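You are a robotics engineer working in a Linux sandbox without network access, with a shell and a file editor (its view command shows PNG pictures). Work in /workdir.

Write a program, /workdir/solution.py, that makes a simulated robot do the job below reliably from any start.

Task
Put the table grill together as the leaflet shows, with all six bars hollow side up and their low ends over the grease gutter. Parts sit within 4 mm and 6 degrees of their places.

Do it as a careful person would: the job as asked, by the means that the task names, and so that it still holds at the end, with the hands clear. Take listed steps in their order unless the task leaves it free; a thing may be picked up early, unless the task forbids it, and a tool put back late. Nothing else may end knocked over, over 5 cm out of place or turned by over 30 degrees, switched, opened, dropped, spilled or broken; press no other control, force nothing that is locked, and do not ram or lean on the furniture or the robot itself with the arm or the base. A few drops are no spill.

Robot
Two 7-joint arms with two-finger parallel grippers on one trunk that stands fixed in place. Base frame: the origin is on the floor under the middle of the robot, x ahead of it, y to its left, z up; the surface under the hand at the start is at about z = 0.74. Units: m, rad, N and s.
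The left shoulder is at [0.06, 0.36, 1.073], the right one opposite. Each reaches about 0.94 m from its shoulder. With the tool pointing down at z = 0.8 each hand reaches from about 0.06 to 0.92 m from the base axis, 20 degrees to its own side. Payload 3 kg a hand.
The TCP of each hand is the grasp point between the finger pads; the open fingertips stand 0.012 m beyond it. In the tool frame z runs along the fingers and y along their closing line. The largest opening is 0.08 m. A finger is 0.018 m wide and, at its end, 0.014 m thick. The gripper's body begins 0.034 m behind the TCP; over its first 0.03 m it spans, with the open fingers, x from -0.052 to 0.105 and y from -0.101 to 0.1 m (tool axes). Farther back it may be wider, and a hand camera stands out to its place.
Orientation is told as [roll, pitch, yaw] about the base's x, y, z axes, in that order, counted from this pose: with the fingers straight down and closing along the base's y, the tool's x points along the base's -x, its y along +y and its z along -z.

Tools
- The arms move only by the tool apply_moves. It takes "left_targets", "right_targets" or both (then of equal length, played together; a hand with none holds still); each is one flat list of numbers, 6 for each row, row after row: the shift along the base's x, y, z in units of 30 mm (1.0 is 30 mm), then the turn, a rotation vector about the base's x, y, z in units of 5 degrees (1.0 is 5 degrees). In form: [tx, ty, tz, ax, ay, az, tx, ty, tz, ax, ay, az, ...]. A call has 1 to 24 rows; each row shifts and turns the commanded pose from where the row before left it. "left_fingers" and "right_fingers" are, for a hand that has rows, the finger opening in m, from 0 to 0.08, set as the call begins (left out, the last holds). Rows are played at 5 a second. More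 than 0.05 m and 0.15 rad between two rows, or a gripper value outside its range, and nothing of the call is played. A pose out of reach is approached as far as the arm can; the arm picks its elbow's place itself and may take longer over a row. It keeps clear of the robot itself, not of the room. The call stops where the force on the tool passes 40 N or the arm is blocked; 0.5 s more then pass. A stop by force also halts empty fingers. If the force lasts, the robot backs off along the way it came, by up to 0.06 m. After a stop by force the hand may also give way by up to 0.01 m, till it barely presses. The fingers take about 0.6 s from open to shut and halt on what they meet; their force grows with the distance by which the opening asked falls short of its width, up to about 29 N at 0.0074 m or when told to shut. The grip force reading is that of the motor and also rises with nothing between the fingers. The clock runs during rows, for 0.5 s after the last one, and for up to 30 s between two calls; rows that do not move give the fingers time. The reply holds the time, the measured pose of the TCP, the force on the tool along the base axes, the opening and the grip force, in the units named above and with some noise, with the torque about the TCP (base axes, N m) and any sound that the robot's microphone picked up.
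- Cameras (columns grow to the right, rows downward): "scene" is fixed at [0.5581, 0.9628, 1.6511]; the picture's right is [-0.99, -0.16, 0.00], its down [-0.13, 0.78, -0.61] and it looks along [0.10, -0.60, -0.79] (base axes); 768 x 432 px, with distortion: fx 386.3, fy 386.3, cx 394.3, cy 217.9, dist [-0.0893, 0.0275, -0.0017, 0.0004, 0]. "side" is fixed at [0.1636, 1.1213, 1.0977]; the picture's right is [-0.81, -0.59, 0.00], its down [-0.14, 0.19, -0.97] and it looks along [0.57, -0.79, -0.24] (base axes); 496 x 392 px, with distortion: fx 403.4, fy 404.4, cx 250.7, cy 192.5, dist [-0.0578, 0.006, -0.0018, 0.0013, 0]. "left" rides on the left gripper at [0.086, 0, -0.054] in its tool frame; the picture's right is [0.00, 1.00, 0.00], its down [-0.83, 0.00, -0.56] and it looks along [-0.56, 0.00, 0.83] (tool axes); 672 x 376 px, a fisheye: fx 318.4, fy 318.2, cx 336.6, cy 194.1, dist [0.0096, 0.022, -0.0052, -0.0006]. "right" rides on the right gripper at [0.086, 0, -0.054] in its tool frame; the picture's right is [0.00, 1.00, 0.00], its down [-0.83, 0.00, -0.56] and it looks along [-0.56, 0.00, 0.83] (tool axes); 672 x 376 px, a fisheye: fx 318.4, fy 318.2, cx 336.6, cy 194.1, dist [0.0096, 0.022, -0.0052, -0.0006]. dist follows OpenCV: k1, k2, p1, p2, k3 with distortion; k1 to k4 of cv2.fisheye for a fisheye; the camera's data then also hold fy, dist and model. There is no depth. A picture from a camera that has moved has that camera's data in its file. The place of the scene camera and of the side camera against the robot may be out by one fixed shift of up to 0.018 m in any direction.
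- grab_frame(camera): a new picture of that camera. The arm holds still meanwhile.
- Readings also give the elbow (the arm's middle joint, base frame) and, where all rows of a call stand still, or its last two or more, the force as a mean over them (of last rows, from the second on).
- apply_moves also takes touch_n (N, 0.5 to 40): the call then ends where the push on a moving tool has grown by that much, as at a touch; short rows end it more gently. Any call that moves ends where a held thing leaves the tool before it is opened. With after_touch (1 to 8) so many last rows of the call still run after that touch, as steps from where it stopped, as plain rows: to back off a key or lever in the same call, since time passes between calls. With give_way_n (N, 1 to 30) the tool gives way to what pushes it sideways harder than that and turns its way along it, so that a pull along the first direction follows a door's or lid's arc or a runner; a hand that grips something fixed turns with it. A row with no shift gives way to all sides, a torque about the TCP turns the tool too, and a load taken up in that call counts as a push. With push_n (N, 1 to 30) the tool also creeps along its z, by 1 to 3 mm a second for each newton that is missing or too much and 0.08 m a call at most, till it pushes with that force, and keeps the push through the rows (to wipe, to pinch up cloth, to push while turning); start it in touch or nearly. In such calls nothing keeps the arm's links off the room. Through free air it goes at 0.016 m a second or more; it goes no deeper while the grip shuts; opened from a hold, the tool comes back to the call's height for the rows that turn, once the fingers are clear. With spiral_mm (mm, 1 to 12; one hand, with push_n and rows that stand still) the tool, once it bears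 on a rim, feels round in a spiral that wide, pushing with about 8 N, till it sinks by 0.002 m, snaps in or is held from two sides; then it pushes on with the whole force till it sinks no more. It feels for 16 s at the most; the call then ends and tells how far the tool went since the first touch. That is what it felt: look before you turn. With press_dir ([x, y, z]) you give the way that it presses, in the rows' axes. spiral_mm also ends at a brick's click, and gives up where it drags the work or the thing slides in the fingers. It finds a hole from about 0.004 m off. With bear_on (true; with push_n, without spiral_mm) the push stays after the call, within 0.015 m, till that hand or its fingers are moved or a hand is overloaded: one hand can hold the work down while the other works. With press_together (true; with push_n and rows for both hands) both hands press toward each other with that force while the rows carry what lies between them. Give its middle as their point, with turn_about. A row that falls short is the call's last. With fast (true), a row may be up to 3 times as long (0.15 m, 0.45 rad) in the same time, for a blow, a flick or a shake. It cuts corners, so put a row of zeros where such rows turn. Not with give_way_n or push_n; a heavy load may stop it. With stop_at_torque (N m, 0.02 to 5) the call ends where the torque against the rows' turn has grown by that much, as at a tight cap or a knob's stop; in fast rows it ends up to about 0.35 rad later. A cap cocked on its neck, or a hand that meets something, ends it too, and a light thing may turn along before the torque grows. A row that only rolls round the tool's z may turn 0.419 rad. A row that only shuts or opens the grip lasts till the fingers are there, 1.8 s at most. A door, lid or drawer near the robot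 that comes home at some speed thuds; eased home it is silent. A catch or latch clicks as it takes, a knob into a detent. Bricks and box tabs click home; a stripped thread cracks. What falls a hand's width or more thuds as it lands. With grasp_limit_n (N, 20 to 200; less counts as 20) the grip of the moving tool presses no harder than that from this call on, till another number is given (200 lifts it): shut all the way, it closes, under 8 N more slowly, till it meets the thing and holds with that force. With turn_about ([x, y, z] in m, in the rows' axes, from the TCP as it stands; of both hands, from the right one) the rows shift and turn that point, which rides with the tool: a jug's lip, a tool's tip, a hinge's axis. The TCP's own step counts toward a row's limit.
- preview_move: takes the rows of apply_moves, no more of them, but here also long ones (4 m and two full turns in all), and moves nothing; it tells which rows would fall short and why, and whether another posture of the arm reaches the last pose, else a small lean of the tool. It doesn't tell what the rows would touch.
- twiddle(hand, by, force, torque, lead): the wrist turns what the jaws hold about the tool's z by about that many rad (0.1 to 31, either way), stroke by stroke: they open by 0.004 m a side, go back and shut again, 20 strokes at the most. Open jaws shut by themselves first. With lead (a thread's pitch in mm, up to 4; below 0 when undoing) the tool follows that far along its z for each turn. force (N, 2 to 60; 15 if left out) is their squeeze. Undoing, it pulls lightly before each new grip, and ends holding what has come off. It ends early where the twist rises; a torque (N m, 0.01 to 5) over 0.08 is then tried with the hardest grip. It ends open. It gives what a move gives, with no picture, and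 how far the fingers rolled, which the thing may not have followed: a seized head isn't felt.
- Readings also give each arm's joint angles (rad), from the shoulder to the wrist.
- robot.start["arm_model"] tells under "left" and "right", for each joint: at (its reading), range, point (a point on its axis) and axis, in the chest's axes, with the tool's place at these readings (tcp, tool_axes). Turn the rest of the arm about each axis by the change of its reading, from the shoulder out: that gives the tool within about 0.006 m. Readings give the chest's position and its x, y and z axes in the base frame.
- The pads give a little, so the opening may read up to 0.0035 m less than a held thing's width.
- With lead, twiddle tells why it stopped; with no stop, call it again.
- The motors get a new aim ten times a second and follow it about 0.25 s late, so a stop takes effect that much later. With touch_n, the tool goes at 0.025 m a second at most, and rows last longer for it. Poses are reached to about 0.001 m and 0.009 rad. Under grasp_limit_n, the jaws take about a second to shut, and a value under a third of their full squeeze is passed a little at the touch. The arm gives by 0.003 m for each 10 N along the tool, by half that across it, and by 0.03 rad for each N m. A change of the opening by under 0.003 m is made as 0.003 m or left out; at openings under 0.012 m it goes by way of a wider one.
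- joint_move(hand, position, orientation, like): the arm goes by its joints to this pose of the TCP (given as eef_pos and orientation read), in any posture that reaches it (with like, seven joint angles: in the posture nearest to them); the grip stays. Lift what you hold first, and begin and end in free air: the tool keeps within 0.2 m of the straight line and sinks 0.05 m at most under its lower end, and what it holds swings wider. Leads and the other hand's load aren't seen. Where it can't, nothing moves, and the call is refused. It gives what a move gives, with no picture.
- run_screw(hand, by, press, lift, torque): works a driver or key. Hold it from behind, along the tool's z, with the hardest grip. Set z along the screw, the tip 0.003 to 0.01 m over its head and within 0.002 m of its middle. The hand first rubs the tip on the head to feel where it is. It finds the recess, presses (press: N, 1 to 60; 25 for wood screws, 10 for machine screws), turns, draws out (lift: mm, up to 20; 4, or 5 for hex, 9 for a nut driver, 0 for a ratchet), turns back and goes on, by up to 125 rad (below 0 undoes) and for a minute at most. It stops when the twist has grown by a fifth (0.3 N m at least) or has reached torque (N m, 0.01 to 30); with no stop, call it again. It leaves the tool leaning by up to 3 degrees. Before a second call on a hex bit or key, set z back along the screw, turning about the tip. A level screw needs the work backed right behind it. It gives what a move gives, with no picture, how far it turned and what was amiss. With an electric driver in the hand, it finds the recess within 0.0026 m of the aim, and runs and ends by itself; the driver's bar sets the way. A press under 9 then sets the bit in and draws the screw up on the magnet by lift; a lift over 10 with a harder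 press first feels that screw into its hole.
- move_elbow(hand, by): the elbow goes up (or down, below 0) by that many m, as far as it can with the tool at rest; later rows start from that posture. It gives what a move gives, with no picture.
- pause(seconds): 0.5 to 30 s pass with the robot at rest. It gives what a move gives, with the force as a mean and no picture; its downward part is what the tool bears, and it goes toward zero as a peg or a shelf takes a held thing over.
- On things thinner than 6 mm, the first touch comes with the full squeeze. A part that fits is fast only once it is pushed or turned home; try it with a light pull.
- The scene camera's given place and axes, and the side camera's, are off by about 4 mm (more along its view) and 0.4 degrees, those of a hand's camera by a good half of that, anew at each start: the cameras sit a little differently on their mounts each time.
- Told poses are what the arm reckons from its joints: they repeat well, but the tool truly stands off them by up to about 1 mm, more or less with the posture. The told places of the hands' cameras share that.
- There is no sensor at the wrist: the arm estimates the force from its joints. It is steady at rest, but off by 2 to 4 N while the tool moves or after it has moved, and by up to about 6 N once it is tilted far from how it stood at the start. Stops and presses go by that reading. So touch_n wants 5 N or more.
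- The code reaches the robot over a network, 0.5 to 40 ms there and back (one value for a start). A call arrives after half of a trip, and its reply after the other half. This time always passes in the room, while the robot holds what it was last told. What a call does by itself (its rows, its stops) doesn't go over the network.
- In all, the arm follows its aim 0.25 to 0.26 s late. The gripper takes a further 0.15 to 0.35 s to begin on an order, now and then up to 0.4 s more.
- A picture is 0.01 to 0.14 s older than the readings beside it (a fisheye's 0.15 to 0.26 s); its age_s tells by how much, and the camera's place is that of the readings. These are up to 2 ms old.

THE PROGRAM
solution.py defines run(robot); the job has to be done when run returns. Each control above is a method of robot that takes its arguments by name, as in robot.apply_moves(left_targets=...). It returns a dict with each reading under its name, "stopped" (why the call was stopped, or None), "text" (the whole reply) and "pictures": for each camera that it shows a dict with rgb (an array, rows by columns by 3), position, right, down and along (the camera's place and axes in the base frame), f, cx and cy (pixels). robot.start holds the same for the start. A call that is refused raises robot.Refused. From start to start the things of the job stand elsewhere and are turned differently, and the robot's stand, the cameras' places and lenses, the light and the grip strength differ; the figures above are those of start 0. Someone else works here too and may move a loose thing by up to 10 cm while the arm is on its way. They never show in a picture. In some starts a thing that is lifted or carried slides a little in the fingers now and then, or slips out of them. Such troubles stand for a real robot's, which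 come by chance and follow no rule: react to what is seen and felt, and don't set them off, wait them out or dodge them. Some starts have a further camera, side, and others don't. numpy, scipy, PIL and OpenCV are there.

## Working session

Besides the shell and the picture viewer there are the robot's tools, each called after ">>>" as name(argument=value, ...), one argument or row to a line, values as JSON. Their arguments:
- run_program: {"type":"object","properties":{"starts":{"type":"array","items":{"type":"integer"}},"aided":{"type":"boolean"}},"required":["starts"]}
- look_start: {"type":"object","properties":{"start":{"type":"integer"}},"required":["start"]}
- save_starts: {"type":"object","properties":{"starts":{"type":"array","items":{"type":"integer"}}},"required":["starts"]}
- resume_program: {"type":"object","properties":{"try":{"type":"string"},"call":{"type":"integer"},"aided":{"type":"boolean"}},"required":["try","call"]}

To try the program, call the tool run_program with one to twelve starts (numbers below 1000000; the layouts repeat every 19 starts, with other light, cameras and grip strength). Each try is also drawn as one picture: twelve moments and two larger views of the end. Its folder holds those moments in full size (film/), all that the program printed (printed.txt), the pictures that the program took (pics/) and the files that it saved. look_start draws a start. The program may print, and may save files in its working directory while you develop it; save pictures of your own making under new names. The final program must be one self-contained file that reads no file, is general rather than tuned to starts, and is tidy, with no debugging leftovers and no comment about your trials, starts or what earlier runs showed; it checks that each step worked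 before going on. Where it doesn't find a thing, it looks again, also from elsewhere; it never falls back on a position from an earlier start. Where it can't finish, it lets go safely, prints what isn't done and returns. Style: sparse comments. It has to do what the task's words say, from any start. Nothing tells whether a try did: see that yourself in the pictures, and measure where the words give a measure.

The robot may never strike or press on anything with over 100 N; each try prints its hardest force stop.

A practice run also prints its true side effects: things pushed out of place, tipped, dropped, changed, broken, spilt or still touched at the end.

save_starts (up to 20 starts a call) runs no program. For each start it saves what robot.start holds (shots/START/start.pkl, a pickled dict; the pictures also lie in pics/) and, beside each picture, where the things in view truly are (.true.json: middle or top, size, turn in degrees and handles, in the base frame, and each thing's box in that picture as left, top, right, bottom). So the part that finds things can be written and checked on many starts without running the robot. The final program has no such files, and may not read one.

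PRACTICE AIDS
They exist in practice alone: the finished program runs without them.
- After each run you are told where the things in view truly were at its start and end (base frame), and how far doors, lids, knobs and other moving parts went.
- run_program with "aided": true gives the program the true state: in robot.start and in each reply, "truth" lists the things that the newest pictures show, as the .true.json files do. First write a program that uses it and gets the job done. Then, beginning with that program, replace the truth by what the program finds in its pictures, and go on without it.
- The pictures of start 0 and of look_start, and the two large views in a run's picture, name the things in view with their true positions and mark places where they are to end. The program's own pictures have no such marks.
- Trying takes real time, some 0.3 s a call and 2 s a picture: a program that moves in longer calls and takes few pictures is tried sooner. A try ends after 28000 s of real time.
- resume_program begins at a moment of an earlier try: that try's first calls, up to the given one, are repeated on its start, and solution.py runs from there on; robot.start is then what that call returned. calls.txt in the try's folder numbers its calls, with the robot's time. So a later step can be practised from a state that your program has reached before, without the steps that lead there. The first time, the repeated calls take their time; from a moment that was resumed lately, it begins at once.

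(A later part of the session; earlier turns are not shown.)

```bash
cd /workdir; grep -c ok dev/o1.txt; grep -v ' ok ' dev/o1.txt; echo; sed -n '/^place left coal/,$p' runs/013_start4/trace.txt | head -34 | cut -c1-140; echo; sed -n '/^pick left coal/,$p' runs/013_start5/trace.txt | cut -c1-140; echo; sed -n '/^pick left bar/,$p' runs/013_start6/trace.txt | cut -c1-230
```

```text
67

place left coal pan berth(brazier 0 [ 0.  0. 24.] [0. 0. 0.]) call 34 t 103 cpu 20
     fit pan v [11] d [ 0.  -0.3 -1.3] [-1.  0.  0.] sup 0.86 0.86 n 81 err [0.1 0.1 0.6 0.3 0.2 0.1]
     fit pan v [11] d [-2.7 -0.2 -1.4] [-0.9  0.  -0. ] sup 0.91 0.91 n 77 err [0.2 0.1 2.  1.1 0.2 0.1]
     fit brazier+ v [11] d [-0.2 -0.1 -0.5] [ 0.   0.  -0.6] sup 0.94 0.94 n 144 err [0.1 0.1 0.4 0.  0.  0.1]
       play 38 left ok 7.0 miss [ 0.2  0.7 -0.3] [0.1 0.1 0.2] F [-0.1  0.2 -2.4] w 2.9
     fit pan v [12] d [ 0.2 -0.  -0.1] [-0.   0.2  0. ] sup 0.87 0.87 n 80 err [0.1 0.1 0.6 0.3 0.2 0.1]
     fit pan v [12] d [-2.6  0.8 -0.7] [ 0.   0.1 -0.1] sup 0.89 0.89 n 77 err [0.2 0.1 2.2 1.2 0.2 0.1]
     fit brazier+ v [11, 12] d [ 0.3 -0.1 -0.5] [0.  0.  0.3] sup 0.63 0.69 n 289 err [0.1 0.1 0.3 0.  0.  0.1]
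       play 41 left ok 7.0 miss [ 0.7 -0.   0.2] [0.1 0.  0.1] F [ 0.3  0.5 -2.5] w 2.9
     fit pan v [13] d [-0.   0.6  0.1] [-0.  -0.3 -0. ] sup 0.85 0.85 n 73 err [0.1 0.2 0.6 0.3 0.2 0.1]
     fit pan v [13] d [-2.8  0.8 -0.1] [ 0.  -0.4 -0.1] sup 0.90 0.90 n 77 err [0.2 0.1 2.2 1.2 0.2 0.1]
     fit brazier+ v [12, 13] d [0.5 1.  1.9] [ 0.  -0.   0.2] sup 0.80 0.70 n 144 err [0.1 0.1 0.1 0.  0.  0.1]
let_go left coal pan berth(brazier 0 [ 0.  0. 24.] [0. 0. 0.]) call 42 t 122 cpu 21
       play 43 left ok None miss [ 0.6  0.6 -1.3] [ 0.1  0.  -0.1] F [1.5 0.8 1.9] w 11.2
inspect left ['coal pan'] call 44 t 125 cpu 21
     fit brazier+ v [14] d [-1.2 -0.9 -0.9] [-0.   0.   0.1] sup 0.80 0.80 n 299 err [0.1 0.1 0.2 0.  0.  0. ]
     fit pan v [14] d [-3.8 -3.  -0.2] [ 0.  -0.  -0.5] sup 0.99 0.99 n 160 err [0.1 0.1 0.2 0.  0.  0.1]
     fit brazier+ v [14, 15] d [ 1.3  0.4 -0.3] [-0.  -0.  -0.1] sup 0.91 0.95 n 611 err [0.1 0.1 0.1 0.  0.  0. ]
     fit pan v [14, 15] d [0.2 0.1 0.1] [-0.   0.   0.1] sup 0.97 0.99 n 318 err [0.1 0.1 0.2 0.  0.  0.1]
  => error coal pan 0 [-3.7 -2.9 -0. ] [-0.   0.  -0.4]
pick left coal pan [-21.9 -53.5  24.8] [  -0. -170.   -0.] berth(brazier 0 [ 0.  0. 24.] [0. 0. 0.]) call 48 t 130 cpu 21
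       play 49 left ok None miss [-0.6  0.4 -0.1] [-0.1  0.1 -0.1] F [-0.6  0.   0.7] w 11.9
     fit brazier+ v [16] d [-0.7 -0.4 -0.3] [-0.   0.   0.1] sup 0.97 0.97 n 242 err [0.1 0.1 0.1 0.  0.  0.1]
       play 52 left ok 7.0 miss [0.1 0.3 0.1] [-0.1 -0.  -0.2] F [-0.1  0.7  0.2] w 11.9
     fit brazier+ v [16, 17] d [-0.   0.2 -0.2] [-0.  -0.  -0.1] sup 0.86 0.67 n 383 err [0.1 0.1 0.1 0.  0.  0. ]
     fit pan v [16, 17] d [-0.   0.3  0.9] [ 0.4 -0.1 -0.1] sup 0.84 0.78 n 244 err [0.1 0.1 0.2 0.3 0.1 0.1]
       stopped 55 stopped in row 3 (left hand): the force on the tool changed by as much as was asked; the commanded pose now lies on the ro
       play 55 left STOP 7.0 miss [  1.4   0.5 -10.1] [ 0.1 -0.3 -0. ] F [-0.5  0.7  0.6] w 11.9
       stopped 56 stopped in row 2 (left hand): the force on the tool changed by as much as was asked; the commanded pose now lies on the ro
       play 56 left STOP 7.0 miss [  1.8   0.4 -10.1] [-0.1  0.1 -0. ] F [-0.5  1.  -0.3] w 11.9
!! Trouble the fingers did not get round the coal pan
pick left coal pan [-21.9 -53.5  24.8] [  -0. -170.   -0.] berth(brazier 0 [ 0.  0. 24.] [0. 0. 0.]) call 56 t 141 cpu 22
       play 57 left ok None miss [-0.2  0.2 -0.6] [ 0.3  0.1 -0.3] F [-0.4 -0.2  1. ] w 11.9
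     fit brazier+ v [18] d [-0.1  0.6  0.8] [-0. -0.  0.] sup 0.96 0.96 n 241 err [0.1 0.1 0.2 0.  0.  0. ]

pick left coal pan [-50.1 -53.5  24.8] [  0. 170.   0.] berth(brazier 0 [ 0.  0. 24.] [0. 0. 0.]) call 54 t 153 cpu 27
       play 55 left ok None miss [ 0.6 -0.9 -1.7] [-0.  -0.3  0.4] F [ 1.1 -1.1  0.5] w 11.9
     fit pan+ v [18] d [2.9 1.2 0. ] [ 0.   0.  -0.1] sup 0.84 0.84 n 165 err [0.1 0.1 0.1 0.  0.  0.1]
       play 58 left ok 7.0 miss [-0.2 -0.9 -0.1] [0.2 0.1 0.3] F [ 1.  -0.3  0. ] w 11.9
     fit pan+ v [18, 19] d [-0.9  0.4 -0.1] [ 0.  -0.   0.2] sup 0.73 0.72 n 324 err [0.1 0.1 0.1 0.  0.  0.1]
       play 61 left ok 7.0 miss [-0.3 -0.4 -0.6] [ 0.1  0.  -0. ] F [ 0.5 -0.6  1.1] w 11.9
       play 62 left ok None miss [-0.2 -0.3 -0.5] [ 0.1  0.  -0.1] F [ 0.6 -0.9  1.2] w 2.9
place left coal pan berth(brazier 0 [ 0.  0. 24.] [0. 0. 0.]) call 63 t 168 cpu 27
     fit pan v [20] d [-0.1  0.2  0.3] [ 0.1 -0.2 -0. ] sup 0.67 0.67 n 88 err [0.2 0.2 0.5 0.3 0.2 0.1]
     fit pan v [20] d [ 0.6 -0.2  0.7] [-0.3 -1.  -0.3] sup 0.70 0.70 n 88 err [0.3 0.2 0.7 0.4 0.2 0.2]
     fit brazier+ v [20] d [-0.   0.4  0.6] [ 0.  -0.   0.1] sup 0.96 0.96 n 172 err [0.1 0.1 0.2 0.  0.  0.1]
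       play 67 left ok 7.0 miss [-0.2 -0.5  1. ] [-0.1 -0.1  0.4] F [ 0.9  0.7 -2.7] w 2.9
     fit pan v [21] d [ 0.6 -0.1 -0. ] [-0.4 -0.6  0. ] sup 0.64 0.64 n 89 err [0.2 0.2 0.5 0.2 0.2 0.1]
     fit pan v [21] d [ 0.7  0.1 -0.1] [-0.3 -0.7  0.1] sup 0.64 0.64 n 89 err [0.3 0.2 0.7 0.4 0.2 0.2]
     fit brazier+ v [20, 21] d [ 0.1 -0.1  0.4] [0. 0. 0.] sup 0.76 0.87 n 362 err [0.1 0.1 0.1 0.  0.  0. ]
       play 70 left ok 7.0 miss [-0.1 -0.8  0.6] [-0.1 -0.2 -0.1] F [ 0.3 -0.2 -1.6] w 2.9
     fit pan v [22] d [ 0. -0.  0.] [ 0.  0. -0.] sup 0.00 0.00 n 89 err [1.  0.3 0.7 1.  0.7 0.3]
     fit pan v [22] d [3.5 0.2 1.2] [0.4 0.8 0.1] sup 0.01 0.01 n 86 err [2.4 0.4 3.8 3.  5.9 0.3]
!! Stuck the coal pan lies askew in the fingers
finish  call 71 t 190 cpu 28

pick left bar [-24.    0.   19.5] [  0. 180.   0.] berth(brazier 1 [-54.  -12.   98.4] [ 3. -3. 90.]) call 220 t 420 cpu 33
       play 221 left ok None miss [-0.1 -0.1 -1. ] [-0.1 -0.1 -0. ] F [-2.9  2.3  1.4] w 26.7
     fit bar stand+ v [67] d [ 0.1  0.1 -0.5] [-0.  -0.  -0.1] sup 0.91 0.91 n 469 err [0.1 0.1 0.1 0.  0.  0. ]
       play 224 left ok 7.0 miss [-0.1  0.2  0.6] [ 0.2 -0.1 -0. ] F [-2.3 -0.6  2.3] w 26.7
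     fit bar stand+ v [67, 68] d [0.2 0.2 0.5] [-0.  -0.  -0.1] sup 0.92 0.93 n 784 err [0.1 0.1 0.1 0.  0.  0. ]
     fit bar v [67, 68] d [ 0.1  0.1 -0.4] [0.1 0.2 0.1] sup 0.94 0.93 n 169 err [0.1 0.2 0.3 0.9 0.2 0.1]
       play 227 left ok 7.0 miss [0.3 0.1 0.1] [0.  0.1 0. ] F [-2.3 -0.5  1.5] w 26.7
       play 228 left ok None miss [0.2 0.1 0.1] [0. 0. 0.] F [-2.7 -0.1  2.2] w 23.2
place left bar berth(brazier 1 [-54.  -12.   98.4] [ 3. -3. 90.]) call 229 t 437 cpu 34
     fit bar v [69] d [ 1.7 -0.2  0.1] [-0.2  0.   0.1] sup 0.29 0.29 n 44 err [0.2 0.2 0.6 0.9 0.6 0.2]
     fit bar v [69] d [-4.1 -0.   1.5] [ 0.1 -6.1 -0.1] sup 0.44 0.44 n 43 err [0.2 0.3 1.8 2.6 1.3 0.3]
!! Stuck the bar lies askew in the fingers
finish  call 231 t 443 cpu 34
```

```bash
cd /workdir; wc -l src/* exp/*.py dev/*.py; cat dev/build.sh; cat src/a_base.py src/b_shapes.py src/c_parts.py
```

```text
    58 src/a_base.py
    82 src/b_shapes.py
   120 src/c_parts.py
   261 src/d_vision.py
   120 src/e_arm.py
   164 src/f_scene.py
   192 src/g_plan.py
   116 src/h_lookout.py
   184 src/i_job.py
    26 exp/common.py
    17 exp/e1.py
    18 exp/state.py
    76 exp/trace.py
    19 exp/x1.py
    25 exp/x2.py
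    47 dev/cam.py
     8 dev/crop.py
    43 dev/fitdims.py
    76 dev/lib.py
    31 dev/mkresume.py
    14 dev/mont.py
    17 dev/overview.py
    20 dev/rect.py
     7 dev/show.py
    45 dev/sim.py
    31 dev/t1.py
     7 dev/t10.py
    24 dev/t11.py
    31 dev/t12.py
     7 dev/t13.py
    10 dev/t14.py
    15 dev/t2.py
    63 dev/t3.py
    19 dev/t4.py
    12 dev/t5.py
     5 dev/t6.py
     2 dev/t7.py
    25 dev/t8.py
     6 dev/t9.py
    35 dev/xlib.py
  2078 total
#!/bin/bash
# usage: build.sh [extra files...]
cd /workdir
python3 - "$@" <<'P'
import sys,glob
parts=[open(f).read().strip('\n') for f in sorted(glob.glob('/workdir/src/[a-z]_*.py'))+sys.argv[1:]]
open('/workdir/solution.py','w').write('\n\n\n'.join(parts)+'\n')
P
python3 -m py_compile solution.py; rm -rf __pycache__; wc -l solution.py
import functools
import itertools

import cv2
import numpy as np
from scipy.ndimage import gaussian_filter1d
from scipy.optimize import linear_sum_assignment
from scipy.spatial.transform import Rotation

MM = 0.001
DEG = np.pi / 180
TABLE_Z = 0.74
UP = np.array([0.0, 0.0, 1.0])
DOWNWARD = np.diag([-1.0, 1.0, -1.0, 1.0])


def shift(x=0.0, y=0.0, z=0.0):
    T = np.eye(4)
    T[:3, 3] = x, y, z
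    return T


def turn(x=0.0, y=0.0, z=0.0):
    T = np.eye(4)
    T[:3, :3] = Rotation.from_rotvec([x, y, z]).as_matrix()
    return T


def from_vector(v):
    return shift(*v[:3]) @ turn(*v[3:])


def to_vector(T):
    return np.r_[T[:3, 3], Rotation.from_matrix(T[:3, :3]).as_rotvec()]


def inv(T):
    return np.linalg.inv(T)


def carry(T, points):
    if T.ndim > 2:
        return points @ T[..., :3, :3].swapaxes(-1, -2) + T[..., None, :3, 3]
    return np.asarray(points) @ T[:3, :3].T + T[:3, 3]


def yaw_of(T):
    return np.arctan2(T[1, 0], T[0, 0])


def wrap(angle):
    return (angle + np.pi) % (2 * np.pi) - np.pi


def unit(v):
    return v / np.maximum(np.linalg.norm(v, axis=-1, keepdims=True), 1e-12)


def box_cloud(half, spacing):
    """Points on a box's surface."""
    axes = [np.linspace(-h, h, int(np.ceil(2 * h / spacing)) + 1) for h in half]
    grid = np.stack(np.meshgrid(*axes), -1).reshape(-1, 3)
    return grid[(np.abs(grid) > half - 1e-9).any(1)]


class Shape:
    """Solid boxes, and samples of convex edges: point, direction, both faces' normals and whether the thing is dark."""

    def __init__(self, boxes, edges=()):
        self.boxes, self.edges = boxes, np.reshape(edges, (-1, 13))
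        self.frames = np.array([inv(frame) for frame, _ in boxes])
        self.halves = np.array([half for _, half in boxes])
        self.points, self.tangents, self.n1, self.n2 = (self.edges[:, i:i + 3] for i in (0, 3, 6, 9))
        self.dark = self.edges[:, 12] > 0

    def cloud(self):
        return np.vstack([carry(frame, box_cloud(half, 3.5 * MM)) for frame, half in self.boxes])

    def in_boxes(self, points):
        return carry(self.frames, points)

    def contains(self, points):
        return (np.abs(self.in_boxes(points)) < self.halves[:, None]).all(2).any(0)

    def cuts(self, eye, points, near=0.0, far=1.0, margin=0.0):
        """Which rays from the eye meet the shape between these fractions of the way to the points."""
        start = self.in_boxes(eye[None])
        ray = self.in_boxes(points) - start
        ray[np.abs(ray) < 1e-12] = 1e-12
        half = self.halves[:, None] + margin
        a, b = (-half - start) / ray, (half - start) / ray
        return (np.maximum(np.minimum(a, b).max(2), near) < np.minimum(np.maximum(a, b).min(2), far)).any(0)


def joined(items):
    """One shape from (shape, pose) pairs."""
    edges = [np.c_[carry(T, s.points), np.hstack([v @ T[:3, :3].T for v in (s.tangents, s.n1, s.n2)]), s.dark]
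             for s, T in items]
    return Shape([(T @ frame, half) for s, T in items for frame, half in s.boxes], np.vstack(edges))


class Sketch:
    """Builds a shape from measures in mm."""

    def __init__(self):
        self.boxes, self.lines = [], []

    def solid(self, lo, hi, frame=np.eye(4)):
        lo, hi = np.array(lo) * MM, np.array(hi) * MM
        self.boxes.append((frame @ shift(*(lo + hi) / 2), np.abs(hi - lo) / 2))

    def prism(self, outline, axis, lo, hi):
        """Edges of an anticlockwise outline that is drawn out along an axis."""
        u, v, w = np.eye(3)[[i for i in range(3) if i != axis] + [axis]]
        corners = [a * u + b * v for a, b in outline]
        sides = [unit(b - a) for a, b in zip(corners, corners[1:] + corners[:1])]
        normals = [s @ v * u - s @ u * v for s in sides]
        for i, a in enumerate(corners):
            b = corners[(i + 1) % len(corners)]
            self.lines += [(a + lo * w, b + lo * w, normals[i], -w), (a + hi * w, b + hi * w, normals[i], w)]
            if sides[i] @ normals[i - 1] < -0.5:
                self.lines.append((a + lo * w, a + hi * w, normals[i - 1], normals[i]))

    def block(self, lo, hi):
        lo, hi = np.minimum(lo, hi), np.maximum(lo, hi)
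        self.solid(lo, hi)
        self.prism([(lo[0], lo[1]), (hi[0], lo[1]), (hi[0], hi[1]), (lo[0], hi[1])], 2, lo[2], hi[2])

    def shape(self, spacing=4.0, dark=False):
        rows = []
        for a, b, n1, n2 in self.lines:
            length = np.linalg.norm(b - a)
            count = int(np.clip(length / spacing, 2, 36)) if length > 4.5 else 0
            rows += [np.r_[(a + (b - a) * s / length) * MM, (b - a) / length, n1, n2, dark]
                     for s in np.linspace(2.2, length - 2.2, count)]
        s = Shape(self.boxes, rows)
        probes = (s.n1 + s.n2, s.n1 - 0.3 * s.n2, s.n2 - 0.3 * s.n1)
        buried = np.any([s.contains(s.points + 0.4 * MM * probe) for probe in probes], axis=0)
        return Shape(self.boxes, s.edges[~buried])
def brazier_shape(length=118.0, width=83.0, wall=4.0, foot=21.0, floor=24.0, front=62.0, rear=80.0, top=98.0,
                  slot_y=60.0, slot=4.0, front_seat=74.0, rear_seat=82.0, hook_x=75.0, hook_w=7.0,
                  hook_z=58.0, hook_y=119.0, lip=67.0):
    """x along the rails, y from the hooks to the rear wall, z up from the table."""
    s = Sketch()
    inner = length - wall
    s.solid((-length, -width, foot), (length, width, floor))
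    s.block((-inner, -width, foot), (inner, wall - width, front))
    s.block((-inner, width - wall, foot), (inner, width, rear))
    steps = [(-width, top), (-slot_y - slot, front_seat), (-slot_y + slot, top),
             (slot_y - slot, rear_seat), (slot_y + slot, top), (width, top)]
    spans = [(a, b, z) for (a, z), (b, _) in zip(steps, steps[1:])]
    outline = [(-width, foot), (width, foot)] + [p for a, b, z in spans[::-1] for p in ((b, z), (a, z))]
    for side in (-1, 1):
        lo, hi = sorted((side * inner, side * length))
        s.prism(outline, 0, lo, hi)
        for a, b, z in spans:
            s.solid((lo, a, foot), (hi, b, z))
        x = side * hook_x
        s.block((x - hook_w, 3 - hook_y, hook_z - 4), (x + hook_w, -width, hook_z))
        s.block((x - hook_w, -hook_y, hook_z - 4), (x + hook_w, 3 - hook_y, lip))
        s.solid((side * 138, -45, 52), (side * 154, 45, 68))
        for y in (-62, 62):
            s.solid((side * 90, y - 8, 0), (side * 106, y + 8, foot))
    return s.shape(dark=True)


def tray_shape(length, width, height, wall=2.8):
    s = Sketch()
    s.solid((-length, -width, 0), (length, width, wall))
    for side in (-1, 1):
        s.block((-length, side * width, 0), (length, side * (width - wall), height))
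        s.block((side * length, wall - width, 0), (side * (length - wall), width - wall, height))
    return s.shape()


def rail_shape(length=128.0, half=3.0, top=42.0, depth=9.0, ear=12.0, body=113.0, foot=109.0):
    s = Sketch()
    notches = [p for x in np.arange(90, -91, -36) for p in ((x + depth, top), (x, top - depth), (x - depth, top))]
    end = [(foot, 0), (body, 7), (body, ear), (length, ear), (length, top)]
    s.prism(end + notches + [(-x, z) for x, z in end[::-1]], 1, -half, half)
    s.solid((-foot, -half, 0), (foot, half, ear))
    s.solid((-length, -half, ear), (length, half, top - depth))
    for x in np.arange(-108, 109, 36):
        s.solid((x - 9, -half, top - depth), (x + 9, half, top))
    return s.shape(3.0)


def bar_shape(length=95.0, edge=12.0, rim=3.3):
    """x along the bar, z up from the keel of the V."""
    s = Sketch()
    s.prism([(0, 0), (edge, edge), (edge, edge + rim), (0, rim), (-edge, edge + rim), (-edge, edge)], 0, -length, length)
    leg, sheet = edge * 2 ** 0.5, rim / 2 ** 0.5
    s.solid((-length, 0, 0), (length, leg, sheet), turn(x=45 * DEG))
    s.solid((-length, 0, 0), (length, sheet, leg), turn(x=45 * DEG))
    for side in (-1, 1):
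        s.solid((-length, side * (edge - 0.3), edge), (length, side * edge, edge + rim))
    return s.shape(2.5, dark=True)


def rail_stand_shape():
    s = Sketch()
    s.block((-95, -50, 0), (95, 50, 10))
    for x, y, side in itertools.product((-75, 75), (-25, 25), (-1, 1)):
        s.block((x - 12, y + side * 3.5, 10), (x + 12, y + side * 15.5, 24))
    return s.shape()


def bar_stand_shape():
    s = Sketch()
    s.solid((-70, -120, 0), (70, 120, 8))
    for x in (-60, 60):
        s.solid((x - 6, -120, 8), (x + 6, 120, 20))
        for y in range(-120, 121, 40):
            s.solid((x - 6, max(y - 12, -120), 20), (x + 6, min(y + 12, 120), 28))
    return Shape(s.boxes)


def hand_shape(opening):
    s = Sketch()
    gap = opening / 2 / MM
    for side in (-1, 1):
        s.solid((-9, side * gap, -6), (9, side * (gap + 14), 11))
        s.solid((-9, side * (gap + 8), -14), (9, side * (gap + 19), -6))
        s.solid((-10, side * (gap + 12), -24), (10, side * (gap + 24), -14))
        s.solid((-11, side * (gap + 4), -34), (11, side * (gap + 27), -24))
    s.solid((-28, -101, -130), (28, 101, -34))
    return Shape(s.boxes)


def fingertip_edges(opening):
    """Points and directions, in the tool frame, of the fingertips' edges that the hand's camera sees."""
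    lines = [((9, 2, 10.05), (9, 7.7, 10.05)), ((9, 9.2, -3.5), (9, 9.2, 8.5)), ((9, 14.1, -3.5), (9, 14.1, 8.5)),
             ((9, 3, -5), (9, 7.7, -5)), ((-8.4, 2, -5), (-8.4, 7.2, -5)), ((-6.4, 8.2, -5), (7, 8.2, -5))]
    one = np.array(lines) * MM + (0, opening / 2, 0)
    ends = np.vstack([one, one * (1, -1, 1)])
    points = np.linspace(ends[:, 0], ends[:, 1], 8, axis=1).reshape(-1, 3)
    return points, np.repeat(unit(ends[:, 1] - ends[:, 0]), 8, axis=0)


BRAZIER = brazier_shape()
PAN = tray_shape(101.9, 54.9, 27.2)
GUTTER = tray_shape(109.9, 13.9, 19.2)
RAIL = rail_shape()
BAR = bar_shape()
RAIL_STAND = rail_stand_shape()
BAR_STAND = bar_stand_shape()
RAIL_SEATS = [shift(0, y, 0.010) for y in (-0.025, 0.025)]
BAR_SEATS = [shift(0, y, 0.021) for y in np.linspace(-0.1, 0.1, 6)]
RAIL_SET = joined([(RAIL_STAND, np.eye(4))] + [(RAIL, seat) for seat in RAIL_SEATS])
BAR_SET = joined([(BAR_STAND, np.eye(4))] + [(BAR, seat) for seat in BAR_SEATS])

# The places in the brazier's frame, as the leaflet shows them.
PAN_PLACE = shift(0, 0, 0.024)
RAIL_PLACES = [shift(0, 0.060, 0.070), shift(0, -0.060, 0.062)]
GUTTER_PLACE = shift(0, -0.0995, 0.058)
BAR_PLACES = [shift(x, -0.012, 0.0984) @ turn(x=np.arctan2(8, 120)) @ turn(z=90 * DEG)
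              for x in np.linspace(-0.09, 0.09, 6)]
```

```bash
cd /workdir; cat src/d_vision.py src/e_arm.py
```

```text
class View:
    """A hand camera's picture. The mount holds the estimated error of that camera's told place."""

    def __init__(self, picture, tool, opening, mount):
        u, _, v = np.linalg.svd(np.array([picture["right"], picture["down"], picture["along"]], float).T)
        self.told = shift(*picture["position"])
        self.told[:3, :3] = u @ v
        self.focal = np.array([picture["f"], picture.get("fy", picture["f"])])
        self.centre = np.array([picture["cx"], picture["cy"]])
        self.dist = np.array(picture["dist"], float)
        self.tool, self.opening, self.mount = tool, opening, mount
        self.hand = hand_shape(opening)
        self.image = cv2.GaussianBlur(np.asarray(picture["rgb"], np.float32), (0, 0), 0.5)

    @property
    def pose(self):
        return self.told @ from_vector(self.mount)

    @property
    def eye(self):
        return self.pose[:3, 3]

    def project(self, points):
        c = carry(inv(self.pose), points)
        r = np.maximum(np.hypot(c[..., 0], c[..., 1]), 1e-9)
        angle = np.arctan2(r, c[..., 2])
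        a2, k = np.minimum(angle, 1.4) ** 2, self.dist
        bent = angle * (1 + a2 * (k[0] + a2 * (k[1] + a2 * (k[2] + a2 * k[3]))))
        return c[..., :2] * (bent / r)[..., None] * self.focal + self.centre

    def inside(self, pixels, border=5):
        size = np.array(self.image.shape[1::-1])
        within = ((pixels > border) & (pixels < size - 1 - border)).all(-1)
        return within & (np.linalg.norm((pixels - self.centre) / self.focal, axis=-1) < 1.05)

    def sees(self, points, blockers=()):
        seen = self.inside(self.project(points))
        for shape, pose, margin in [(self.hand, self.tool, 1.5 * MM)] + [(s, T, 0.0) for s, T in blockers]:
            back = inv(pose)
            seen[seen] = ~shape.cuts(carry(back, self.eye), carry(back, points[seen]), far=0.985, margin=margin)
        return seen

    def sample(self, pixels):
        if pixels.size == 0:
            return np.zeros(pixels.shape[:-1] + (3,), np.float32)
        return cv2.remap(self.image, pixels.astype(np.float32), None, cv2.INTER_LINEAR,
                         borderMode=cv2.BORDER_REPLICATE)


class Profiles:
    """A picture's contrast across expected edges, for offsets within a radius (px)."""

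    STEP = 0.5

    def __init__(self, view, points, tangents, outward, radius):
        self.points, self.pixels = points, view.project(points)
        slopes = np.stack([view.project(points + 1e-5 * e) - self.pixels for e in np.eye(3)], 2) / 1e-5
        along = unit(np.einsum("nij,nj->ni", slopes, tangents))
        across = along[:, ::-1] * (1, -1)
        gain = np.einsum("ni,nij->nj", across, slopes)
        sign = np.where((gain * outward).sum(1) < 0, -1, 1)[:, None]
        self.across, self.gain = across * sign, gain * sign
        self.offsets = np.arange(-radius - 2, radius + 2.1, self.STEP)
        line = self.pixels[:, None] + self.offsets[:, None] * self.across[:, None]
        profile = sum(view.sample(line + d * along[:, None]) for d in (-1.5, 0, 1.5)) / 3
        self.slope = gaussian_filter1d(profile, 1.0, axis=1, order=1, mode="nearest") / self.STEP
        self.strength = np.linalg.norm(self.slope, axis=2)
        level = gaussian_filter1d(np.linalg.norm(profile, axis=2), 3.0, axis=1, mode="nearest")
        self.contrast = self.strength / (level + 40) * view.inside(line, 2)
        self.weight = np.ones(len(points))

    def motion(self, frame):
        """Pixels of edge shift for each component of a small move of the points, in that frame."""
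        gain = self.gain @ frame[:3, :3]
        return np.c_[gain, np.cross(carry(inv(frame), self.points), gain)]

    def nearest(self, radius):
        """Offset (px) and quality (0 to 1) of the best edge near each sample."""
        s = self.strength
        peak = np.zeros(s.shape, bool)
        peak[:, 1:-1] = (s[:, 1:-1] > s[:, :-2]) & (s[:, 1:-1] >= s[:, 2:])
        quality = np.clip((self.contrast - 0.015) / 0.06, 0, 1) * (peak & (np.abs(self.offsets) <= radius))
        merit = quality * (1 + 2 * np.minimum(self.contrast, 0.3)) * (1 - 0.6 * np.abs(self.offsets) / radius)
        rows, best = np.arange(len(s)), np.clip(merit.argmax(1), 1, s.shape[1] - 2)
        a, b, c = s[rows, best - 1], s[rows, best], s[rows, best + 1]
        fine = np.clip(0.5 * (a - c) / np.minimum(a - 2 * b + c, -1e-6), -0.5, 0.5)
        return self.offsets[best] + fine * self.STEP, quality[rows, best]


class Edges(Profiles):
    """The profiles of those edges of a shape that a view shows."""

    def __init__(self, view, shape, pose, radius, blockers=()):
        eye = carry(inv(pose), view.eye)
        sight = unit(shape.points - eye)
        facing1, facing2 = -(sight * shape.n1).sum(1), -(sight * shape.n2).sum(1)
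        outward = shape.n1 + shape.n2
        lifted = shape.points + 0.3 * MM * outward
        keep = (np.maximum(facing1, facing2) > 0.03) & (np.abs((sight * shape.tangents).sum(1)) < 0.95)
        keep[keep] = view.sees(carry(pose, lifted[keep]), blockers)
        keep[keep] = ~shape.cuts(eye, lifted[keep])
        R = pose[:3, :3].T
        super().__init__(view, carry(pose, shape.points[keep]), shape.tangents[keep] @ R, outward[keep] @ R, radius)
        self.index = np.flatnonzero(keep)
        contour = np.minimum(facing1, facing2)[keep] < 0.03
        self.outline = contour & ~shape.cuts(eye, lifted[keep], 1.0, 9.0)
        self.weight = np.where(self.outline, 1.0, np.where(contour, 0.5, 0.3))
        self.contrast *= np.where((self.outline & shape.dark[keep])[:, None] & (self.slope.sum(2) < 0), 0.35, 1.0)

    def matches(self):
        found, quality = self.nearest(2.0)
        return np.minimum(2 * quality, 1) * (np.abs(found) < 1.5)


def best_move(profiles, motion, spread):
    """The small move, of about that spread, that lays the most expected edges on edges of the pictures."""
    contrast = np.vstack([p.contrast for p in profiles])
    merit = np.sqrt(np.clip(contrast - 0.01, 0, 0.25)) * np.concatenate([p.weight for p in profiles])[:, None]
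    merit[:, [0, -1]] = 0
    every = slice(None, None, 1 + len(merit) // 700)
    merit, motion = merit[every].astype(np.float32), (motion[every] / Profiles.STEP).astype(np.float32)
    rows, middle = np.arange(len(merit)), merit.shape[1] // 2
    random = np.random.default_rng(0)
    seeds = np.zeros((1, 6))
    for scale, blur in ((1.2, 3.5), (0.35, 2.0), (0.15, 1.2), (0.06, 1.0)):
        table = gaussian_filter1d(merit, blur, axis=1, mode="constant")
        moves = np.vstack([seeds, np.repeat(seeds, 2400 // len(seeds), 0) + scale * random.normal(size=(2400, 6))])
        columns = np.clip(((moves * spread).astype(np.float32) @ motion.T + middle + 0.5).astype(int), 0, 2 * middle)
        score = table[rows, columns].sum(1) - 0.25 * (moves ** 2).sum(1)
        seeds = moves[np.argsort(-score)[:24]]
    return seeds[0] * spread


def solve(profiles, motion, radius, spread, offset):
    """A robust step towards the nearest edges, held back by the spread round an earlier estimate."""
    found, quality = map(np.concatenate, zip(*[p.nearest(radius) for p in profiles]))
    quality = quality * np.concatenate([p.weight for p in profiles])
    step, prior = np.zeros(6), np.diag(spread ** -2.0)
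    for _ in range(4):
        weight = quality / (1 + ((found - motion @ step) / (0.45 * radius)) ** 2) ** 2
        normal = motion.T @ (motion * weight[:, None]) + prior
        step = np.linalg.solve(normal, motion.T @ (weight * found) - prior @ offset)
    return step, np.sqrt(np.diag(np.linalg.inv(normal)))


def spread(x=0.0, y=0.0, z=0.0, roll=0.0, pitch=0.0, yaw=0.0):
    """How far (mm, degrees) a pose may be off."""
    return np.maximum([x * MM, y * MM, z * MM, roll * DEG, pitch * DEG, yaw * DEG], 1e-5)


class Fit:
    """The pose near a guess at which a shape's edges lie best on those in the views."""

    def __init__(self, shape, guess, views, doubt, blockers=(), reach=16, pivot=np.eye(4)):
        self.pose, self.error, self.support, self.latest, self.count = guess, doubt, 0.0, 0.0, 0
        for radius in (reach, 3.0, 2.5, 2.0, 2.0):
            edges = [Edges(view, shape, self.pose, radius, blockers) for view in views]
            motion = np.vstack([e.motion(self.pose @ pivot) for e in edges])
            if len(motion) < 12:
                return
            if radius == reach:
                step = best_move(edges, motion, doubt)
            else:
                step, self.error = solve(edges, motion, radius, doubt, to_vector(inv(guess @ pivot) @ self.pose @ pivot))
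            self.pose = self.pose @ pivot @ from_vector(step) @ inv(pivot)
        hits, weights = np.array([(e.weight @ e.matches(), e.weight.sum()) for e in edges]).T
        self.support, self.count = hits.sum() / weights.sum(), weights.sum()
        self.latest = (hits[-1] + 2 * self.support) / (weights[-1] + 2)


def calibrate(views):
    """Finds the error of a hand camera's told place from where the fingertips show."""
    mount = views[0].mount
    doubt = spread(1.6, 1.6, 3.2, 0.12, 0.12, 0.12)
    mount[:] = 0
    for radius in (24, 3.0, 2.0, 2.0, 1.5):
        profiles = []
        for view in views:
            points, tangents = fingertip_edges(view.opening)
            profiles.append(Profiles(view, carry(view.tool, points), tangents @ view.tool[:3, :3].T, UP, radius))
        motion = -np.vstack([p.motion(view.pose) for p, view in zip(profiles, views)])
        mount += best_move(profiles, motion, doubt) if radius > 3 else solve(profiles, motion, radius, doubt, mount)[0]
    return np.mean([(np.abs(found) < 1) & (quality > 0.2) for found, quality in (p.nearest(1.5) for p in profiles)])


class Plan:
    """Maps of edge directions on level planes over the table, in which shapes are searched for."""

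    CELL = 0.003
    BINS = 12

    def __init__(self, views, low=(0.40, -0.60), high=(1.10, 0.95)):
        self.views, self.low = views, np.array(low)
        self.size = ((np.array(high) - low) / self.CELL).astype(int)
        self.maps = {}

    def level(self, z):
        if z not in self.maps:
            x, y = (self.low[i] + (np.arange(2 * self.size[i]) - 0.5) * self.CELL / 2 for i in (0, 1))
            grid = np.stack(np.broadcast_arrays(x[:, None], y[None], z), -1)
            total, seen = np.zeros((self.BINS, *self.size), np.float32), np.zeros(self.size, np.float32)
            for view in self.views:
                pixels = view.project(grid)
                flat = cv2.GaussianBlur(view.sample(pixels), (0, 0), 0.6)
                gx, gy = (cv2.Sobel(flat, cv2.CV_32F, *d) / 8 for d in ((0, 1), (1, 0)))
                xx, yy, xy = (cv2.blur((a * b).sum(2), (2, 2)) for a, b in ((gx, gx), (gy, gy), (gx, gy)))
                contrast = ((xx - yy) ** 2 + 4 * xy ** 2) ** 0.25 / (np.linalg.norm(flat, axis=2) + 40)
                merit, double = np.sqrt(np.clip((contrast - 0.015) / 0.1, 0, 1)), np.arctan2(2 * xy, xx - yy)
                coarse = grid[::8, ::8]
                shown = view.sees(coarse.reshape(-1, 3)).reshape(coarse.shape[:2])
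                trust = shown * (view.eye[2] - z) ** 2 / ((coarse - view.eye) ** 2).sum(2) ** 2
                trust = cv2.resize(cv2.erode(trust.astype(np.float32), None), tuple(self.size[::-1]))
                for k in range(self.BINS):
                    agree = np.clip((np.cos(double - 2 * np.pi * k / self.BINS) - 0.6) / 0.3, 0, 1)
                    total[k] += trust * cv2.dilate(merit * agree, np.ones((4, 4)))[1::2, 1::2]
                seen += trust
            self.maps[z] = np.pad(total / (seen + 0.1), ((0, 0), (70, 70), (70, 70)))
        return self.maps[z]

    def candidates(self, shape, rest, count, turns=np.pi, allowed=None):
        """Likely poses of a shape that lies in the rest pose, shifted and turned on the table."""
        points, tangents = carry(rest, shape.points), shape.tangents @ rest[:3, :3].T
        rising = np.maximum(shape.n1 @ rest[2, :3], shape.n2 @ rest[2, :3])
        top = (rising > 0.5) & (np.abs(tangents[:, 2]) < 0.3) & (points[:, 2] > (points[:, 2].max() + TABLE_Z) / 2)
        chosen = np.flatnonzero(top)
        chosen = chosen[np.linspace(0, len(chosen) - 1, min(len(chosen), 110)).astype(int)]
        maps = [self.level(round(float(z) / 0.004) * 0.004) for z in points[chosen, 2]]
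        normals = np.arctan2(tangents[chosen, 0], -tangents[chosen, 1])
        best, best_yaw = np.zeros(self.size, np.float32), np.zeros(self.size, np.float32)
        for yaw in np.arange(0, turns, 3 * DEG):
            cells = np.round(carry(turn(z=yaw), points[chosen])[:, :2] / self.CELL).astype(int) + 70
            bins = np.round((normals + yaw) / np.pi * self.BINS).astype(int) % self.BINS
            score = np.zeros(self.size, np.float32)
            for level, k, (i, j) in zip(maps, bins, cells):
                score += level[k, i:i + self.size[0], j:j + self.size[1]]
            best_yaw[score > best] = yaw
            np.maximum(best, score, out=best)
        poses = []
        peaks = np.argwhere((best == cv2.dilate(best, np.ones((7, 7)))) & (best > 0.25 * len(chosen)))
        for cell in peaks[np.argsort(-best[tuple(peaks.T)])][:300]:
            pose = shift(*(self.low + cell * self.CELL)) @ turn(z=float(best_yaw[tuple(cell)])) @ rest
            if len(poses) < count and (allowed is None or allowed(pose)):
                poses.append(pose)
        return poses


def table_front(views):
    """The table's front edge as (x at y = 0, slope), from the step in hue between floor and table."""
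    x, y = np.arange(0.36, 0.80, 0.002), np.linspace(-0.3, 0.7, 41)
    slopes = np.linspace(-0.2, 0.2, 41)
    score = np.zeros((len(slopes), len(x)))
    for view, (i, slope) in itertools.product(views, enumerate(slopes)):
        grid = np.stack(np.broadcast_arrays(x[:, None] + slope * y, y, TABLE_Z - 0.035), -1)
        pixels = view.project(grid)
        colour = view.sample(pixels) + 8
        step = gaussian_filter1d(np.log(colour[..., 1] / colour[..., 0]), 2.0, axis=0, order=1)
        score[i] += (np.clip(step, -0.03, 0.03) * view.inside(pixels, 12)).sum(1)
    i, j = np.unravel_index(score.argmax(), score.shape)
    return x[j], slopes[i]


class Trouble(Exception):
    """A step did not work out, and can be tried again."""


class Stuck(Exception):
    """There is no way to go on."""


CAMERA = np.array([0.086, 0, -0.054])
SIGHT = np.array([-np.sin(27 * DEG), 0, np.cos(27 * DEG)])


class Arm:
    SPAN = 0.708
    TWIST = 150 * DEG
    CLEAR_Z = TABLE_Z + 0.18

    def __init__(self, robot, name):
        self.robot, self.name = robot, name
        self.side = 1 if name == "left" else -1
        self.shoulder = np.array(robot.start["chest position"]) + robot.start["arm_model"][name]["point"][1]
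        self.home = shift(0.42, self.side * 0.56, 1.06) @ DOWNWARD
        self.mount = np.zeros(6)
        self.read(robot.start)
        self.aim = self.pose

    def read(self, reply):
        self.pose = shift(*reply[self.name + "_eef_pos"])
        self.pose[:3, :3] = Rotation.from_euler("xyz", reply[self.name + "_orientation"]).as_matrix() @ DOWNWARD[:3, :3]
        self.opening = reply[self.name + "_gripper_width"]
        self.force = np.array(reply[self.name + "_contact_force"])

    def look(self):
        return View(self.robot.grab_frame(camera=self.name)["pictures"][self.name], self.pose, self.opening, self.mount)

    def slack(self, poses):
        """How much nearer than the arm's full stretch these tool poses are."""
        axis = poses[..., :3, 2]
        back = self.shoulder - poses[..., :3, 3] + 0.2069 * axis
        along = (back * axis).sum(-1)
        aside = np.linalg.norm(back - along[..., None] * axis, axis=-1)
        return self.SPAN - np.hypot(along, aside - 0.088)

    def heading(self, poses):
        """The tool's yaw, unwound to the wrist's range, and its distance from that range's middle."""
        out = poses[..., :2, 3] - self.shoulder[:2]
        middle = np.arctan2(out[..., 1], out[..., 0]) - self.side * 45 * DEG
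        twist = wrap(np.arctan2(-poses[..., 1, 0] - poses[..., 0, 1], poses[..., 1, 1] - poses[..., 0, 0]) - middle)
        return middle + twist, np.abs(twist)

    def reaches(self, pose, stretch=0.0):
        return self.slack(pose) > -stretch and self.heading(pose)[1] < self.TWIST + 20 * stretch

    def drawn_in(self, pose):
        """The pose, moved towards the shoulder as far as it takes to reach it."""
        inward = unit(self.shoulder[:2] - pose[:2, 3])
        while self.slack(pose) < -0.004:
            pose = shift(*0.004 * inward) @ pose
        return pose

    def between(self, a, b, step):
        ends = []
        for pose in (a, b):
            yaw = self.heading(pose)[0]
            ends.append(np.r_[pose[:3, 3], yaw, to_vector(turn(z=-yaw) @ pose @ DOWNWARD)[3:]])
        change = ends[1] - ends[0]
        count = int(max(np.linalg.norm(change[:3]) / step, np.linalg.norm(change[3:]) / min(3 * step, 0.12))) + 1
        return [shift(*v[:3]) @ turn(z=v[3]) @ turn(*v[4:]) @ DOWNWARD for v in np.linspace(*ends, count + 1)[1:]]

    def play(self, poses, opening=None, touch=None):
        """Runs through the poses and comes to rest. Tells whether nothing stopped the arm."""
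        rows, last = [], self.aim
        for pose in poses:
            move, spin = pose[:3, 3] - last[:3, 3], to_vector(pose @ inv(last))[3:]
            count = int(max(np.linalg.norm(move) / 0.048, np.linalg.norm(spin) / 0.14)) + 1
            rows += [np.r_[move / 0.03, spin / (5 * DEG)] / count] * count
            last = pose
        rows += [np.zeros(6)] * 2
        options = {} if touch is None else {"touch_n": touch}
        if opening is not None:
            options[self.name + "_fingers"] = float(opening)
        for i in range(0, len(rows), 24):
            reply = self.robot.apply_moves(**{self.name + "_targets": np.ravel(rows[i:i + 24]).tolist()}, **options)
            self.read(reply)
            if reply["stopped"]:
                self.aim = self.pose
                return False
        miss = to_vector(inv(last) @ self.pose)
        self.aim = last @ from_vector(miss * (0.3 if np.abs(miss[:3]).max() < 3 * MM else 1.0))
        return True

    def slide(self, pose, opening=None, touch=None, step=0.01):
        return self.play(self.between(self.aim, pose, step), opening, touch)

    def fingers(self, opening):
        self.play([self.aim] * 2, opening)

    def travel(self, pose, opening=None):
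        """Goes to a pose by way of the free air over the table's things."""
        corners = [self.aim] + [shift(z=max(self.CLEAR_Z - T[2, 3], 0)) @ T for T in (self.aim, pose)]
        path = self.between(*corners[:2], 0.02) + self.between(*corners[1:], 0.04)
        if not self.play([self.drawn_in(T) for T in path], opening):
            raise Trouble(f"the {self.name} arm was stopped on its way")
        if pose[2, 3] < self.CLEAR_Z and not self.feel_to(pose):
            raise Trouble(f"the {self.name} hand met something")

    def feel_to(self, pose, within=2 * MM):
        """A guarded straight move. One stop may be noise in the force reading, so it tries twice."""
        return any(self.slide(pose, touch=7.0) or np.linalg.norm((self.pose - pose)[:3, 3]) < within for _ in range(2))

    def overlook(self, point, tool, opening=None, distance=0.24):
        """Takes a picture of a point from above, with about the yaw of a given tool pose."""
        for tilt in (15, 5, -5, -15):
            pose = turn(z=self.heading(tool)[0]) @ turn(y=tilt * DEG) @ DOWNWARD
            pose = shift(*point - carry(pose, CAMERA + distance * SIGHT)) @ pose
            pose[2, 3] = max(pose[2, 3], self.CLEAR_Z)
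            if self.slack(pose) > -0.02:
                break
        self.travel(pose, opening)
        return self.look()
```

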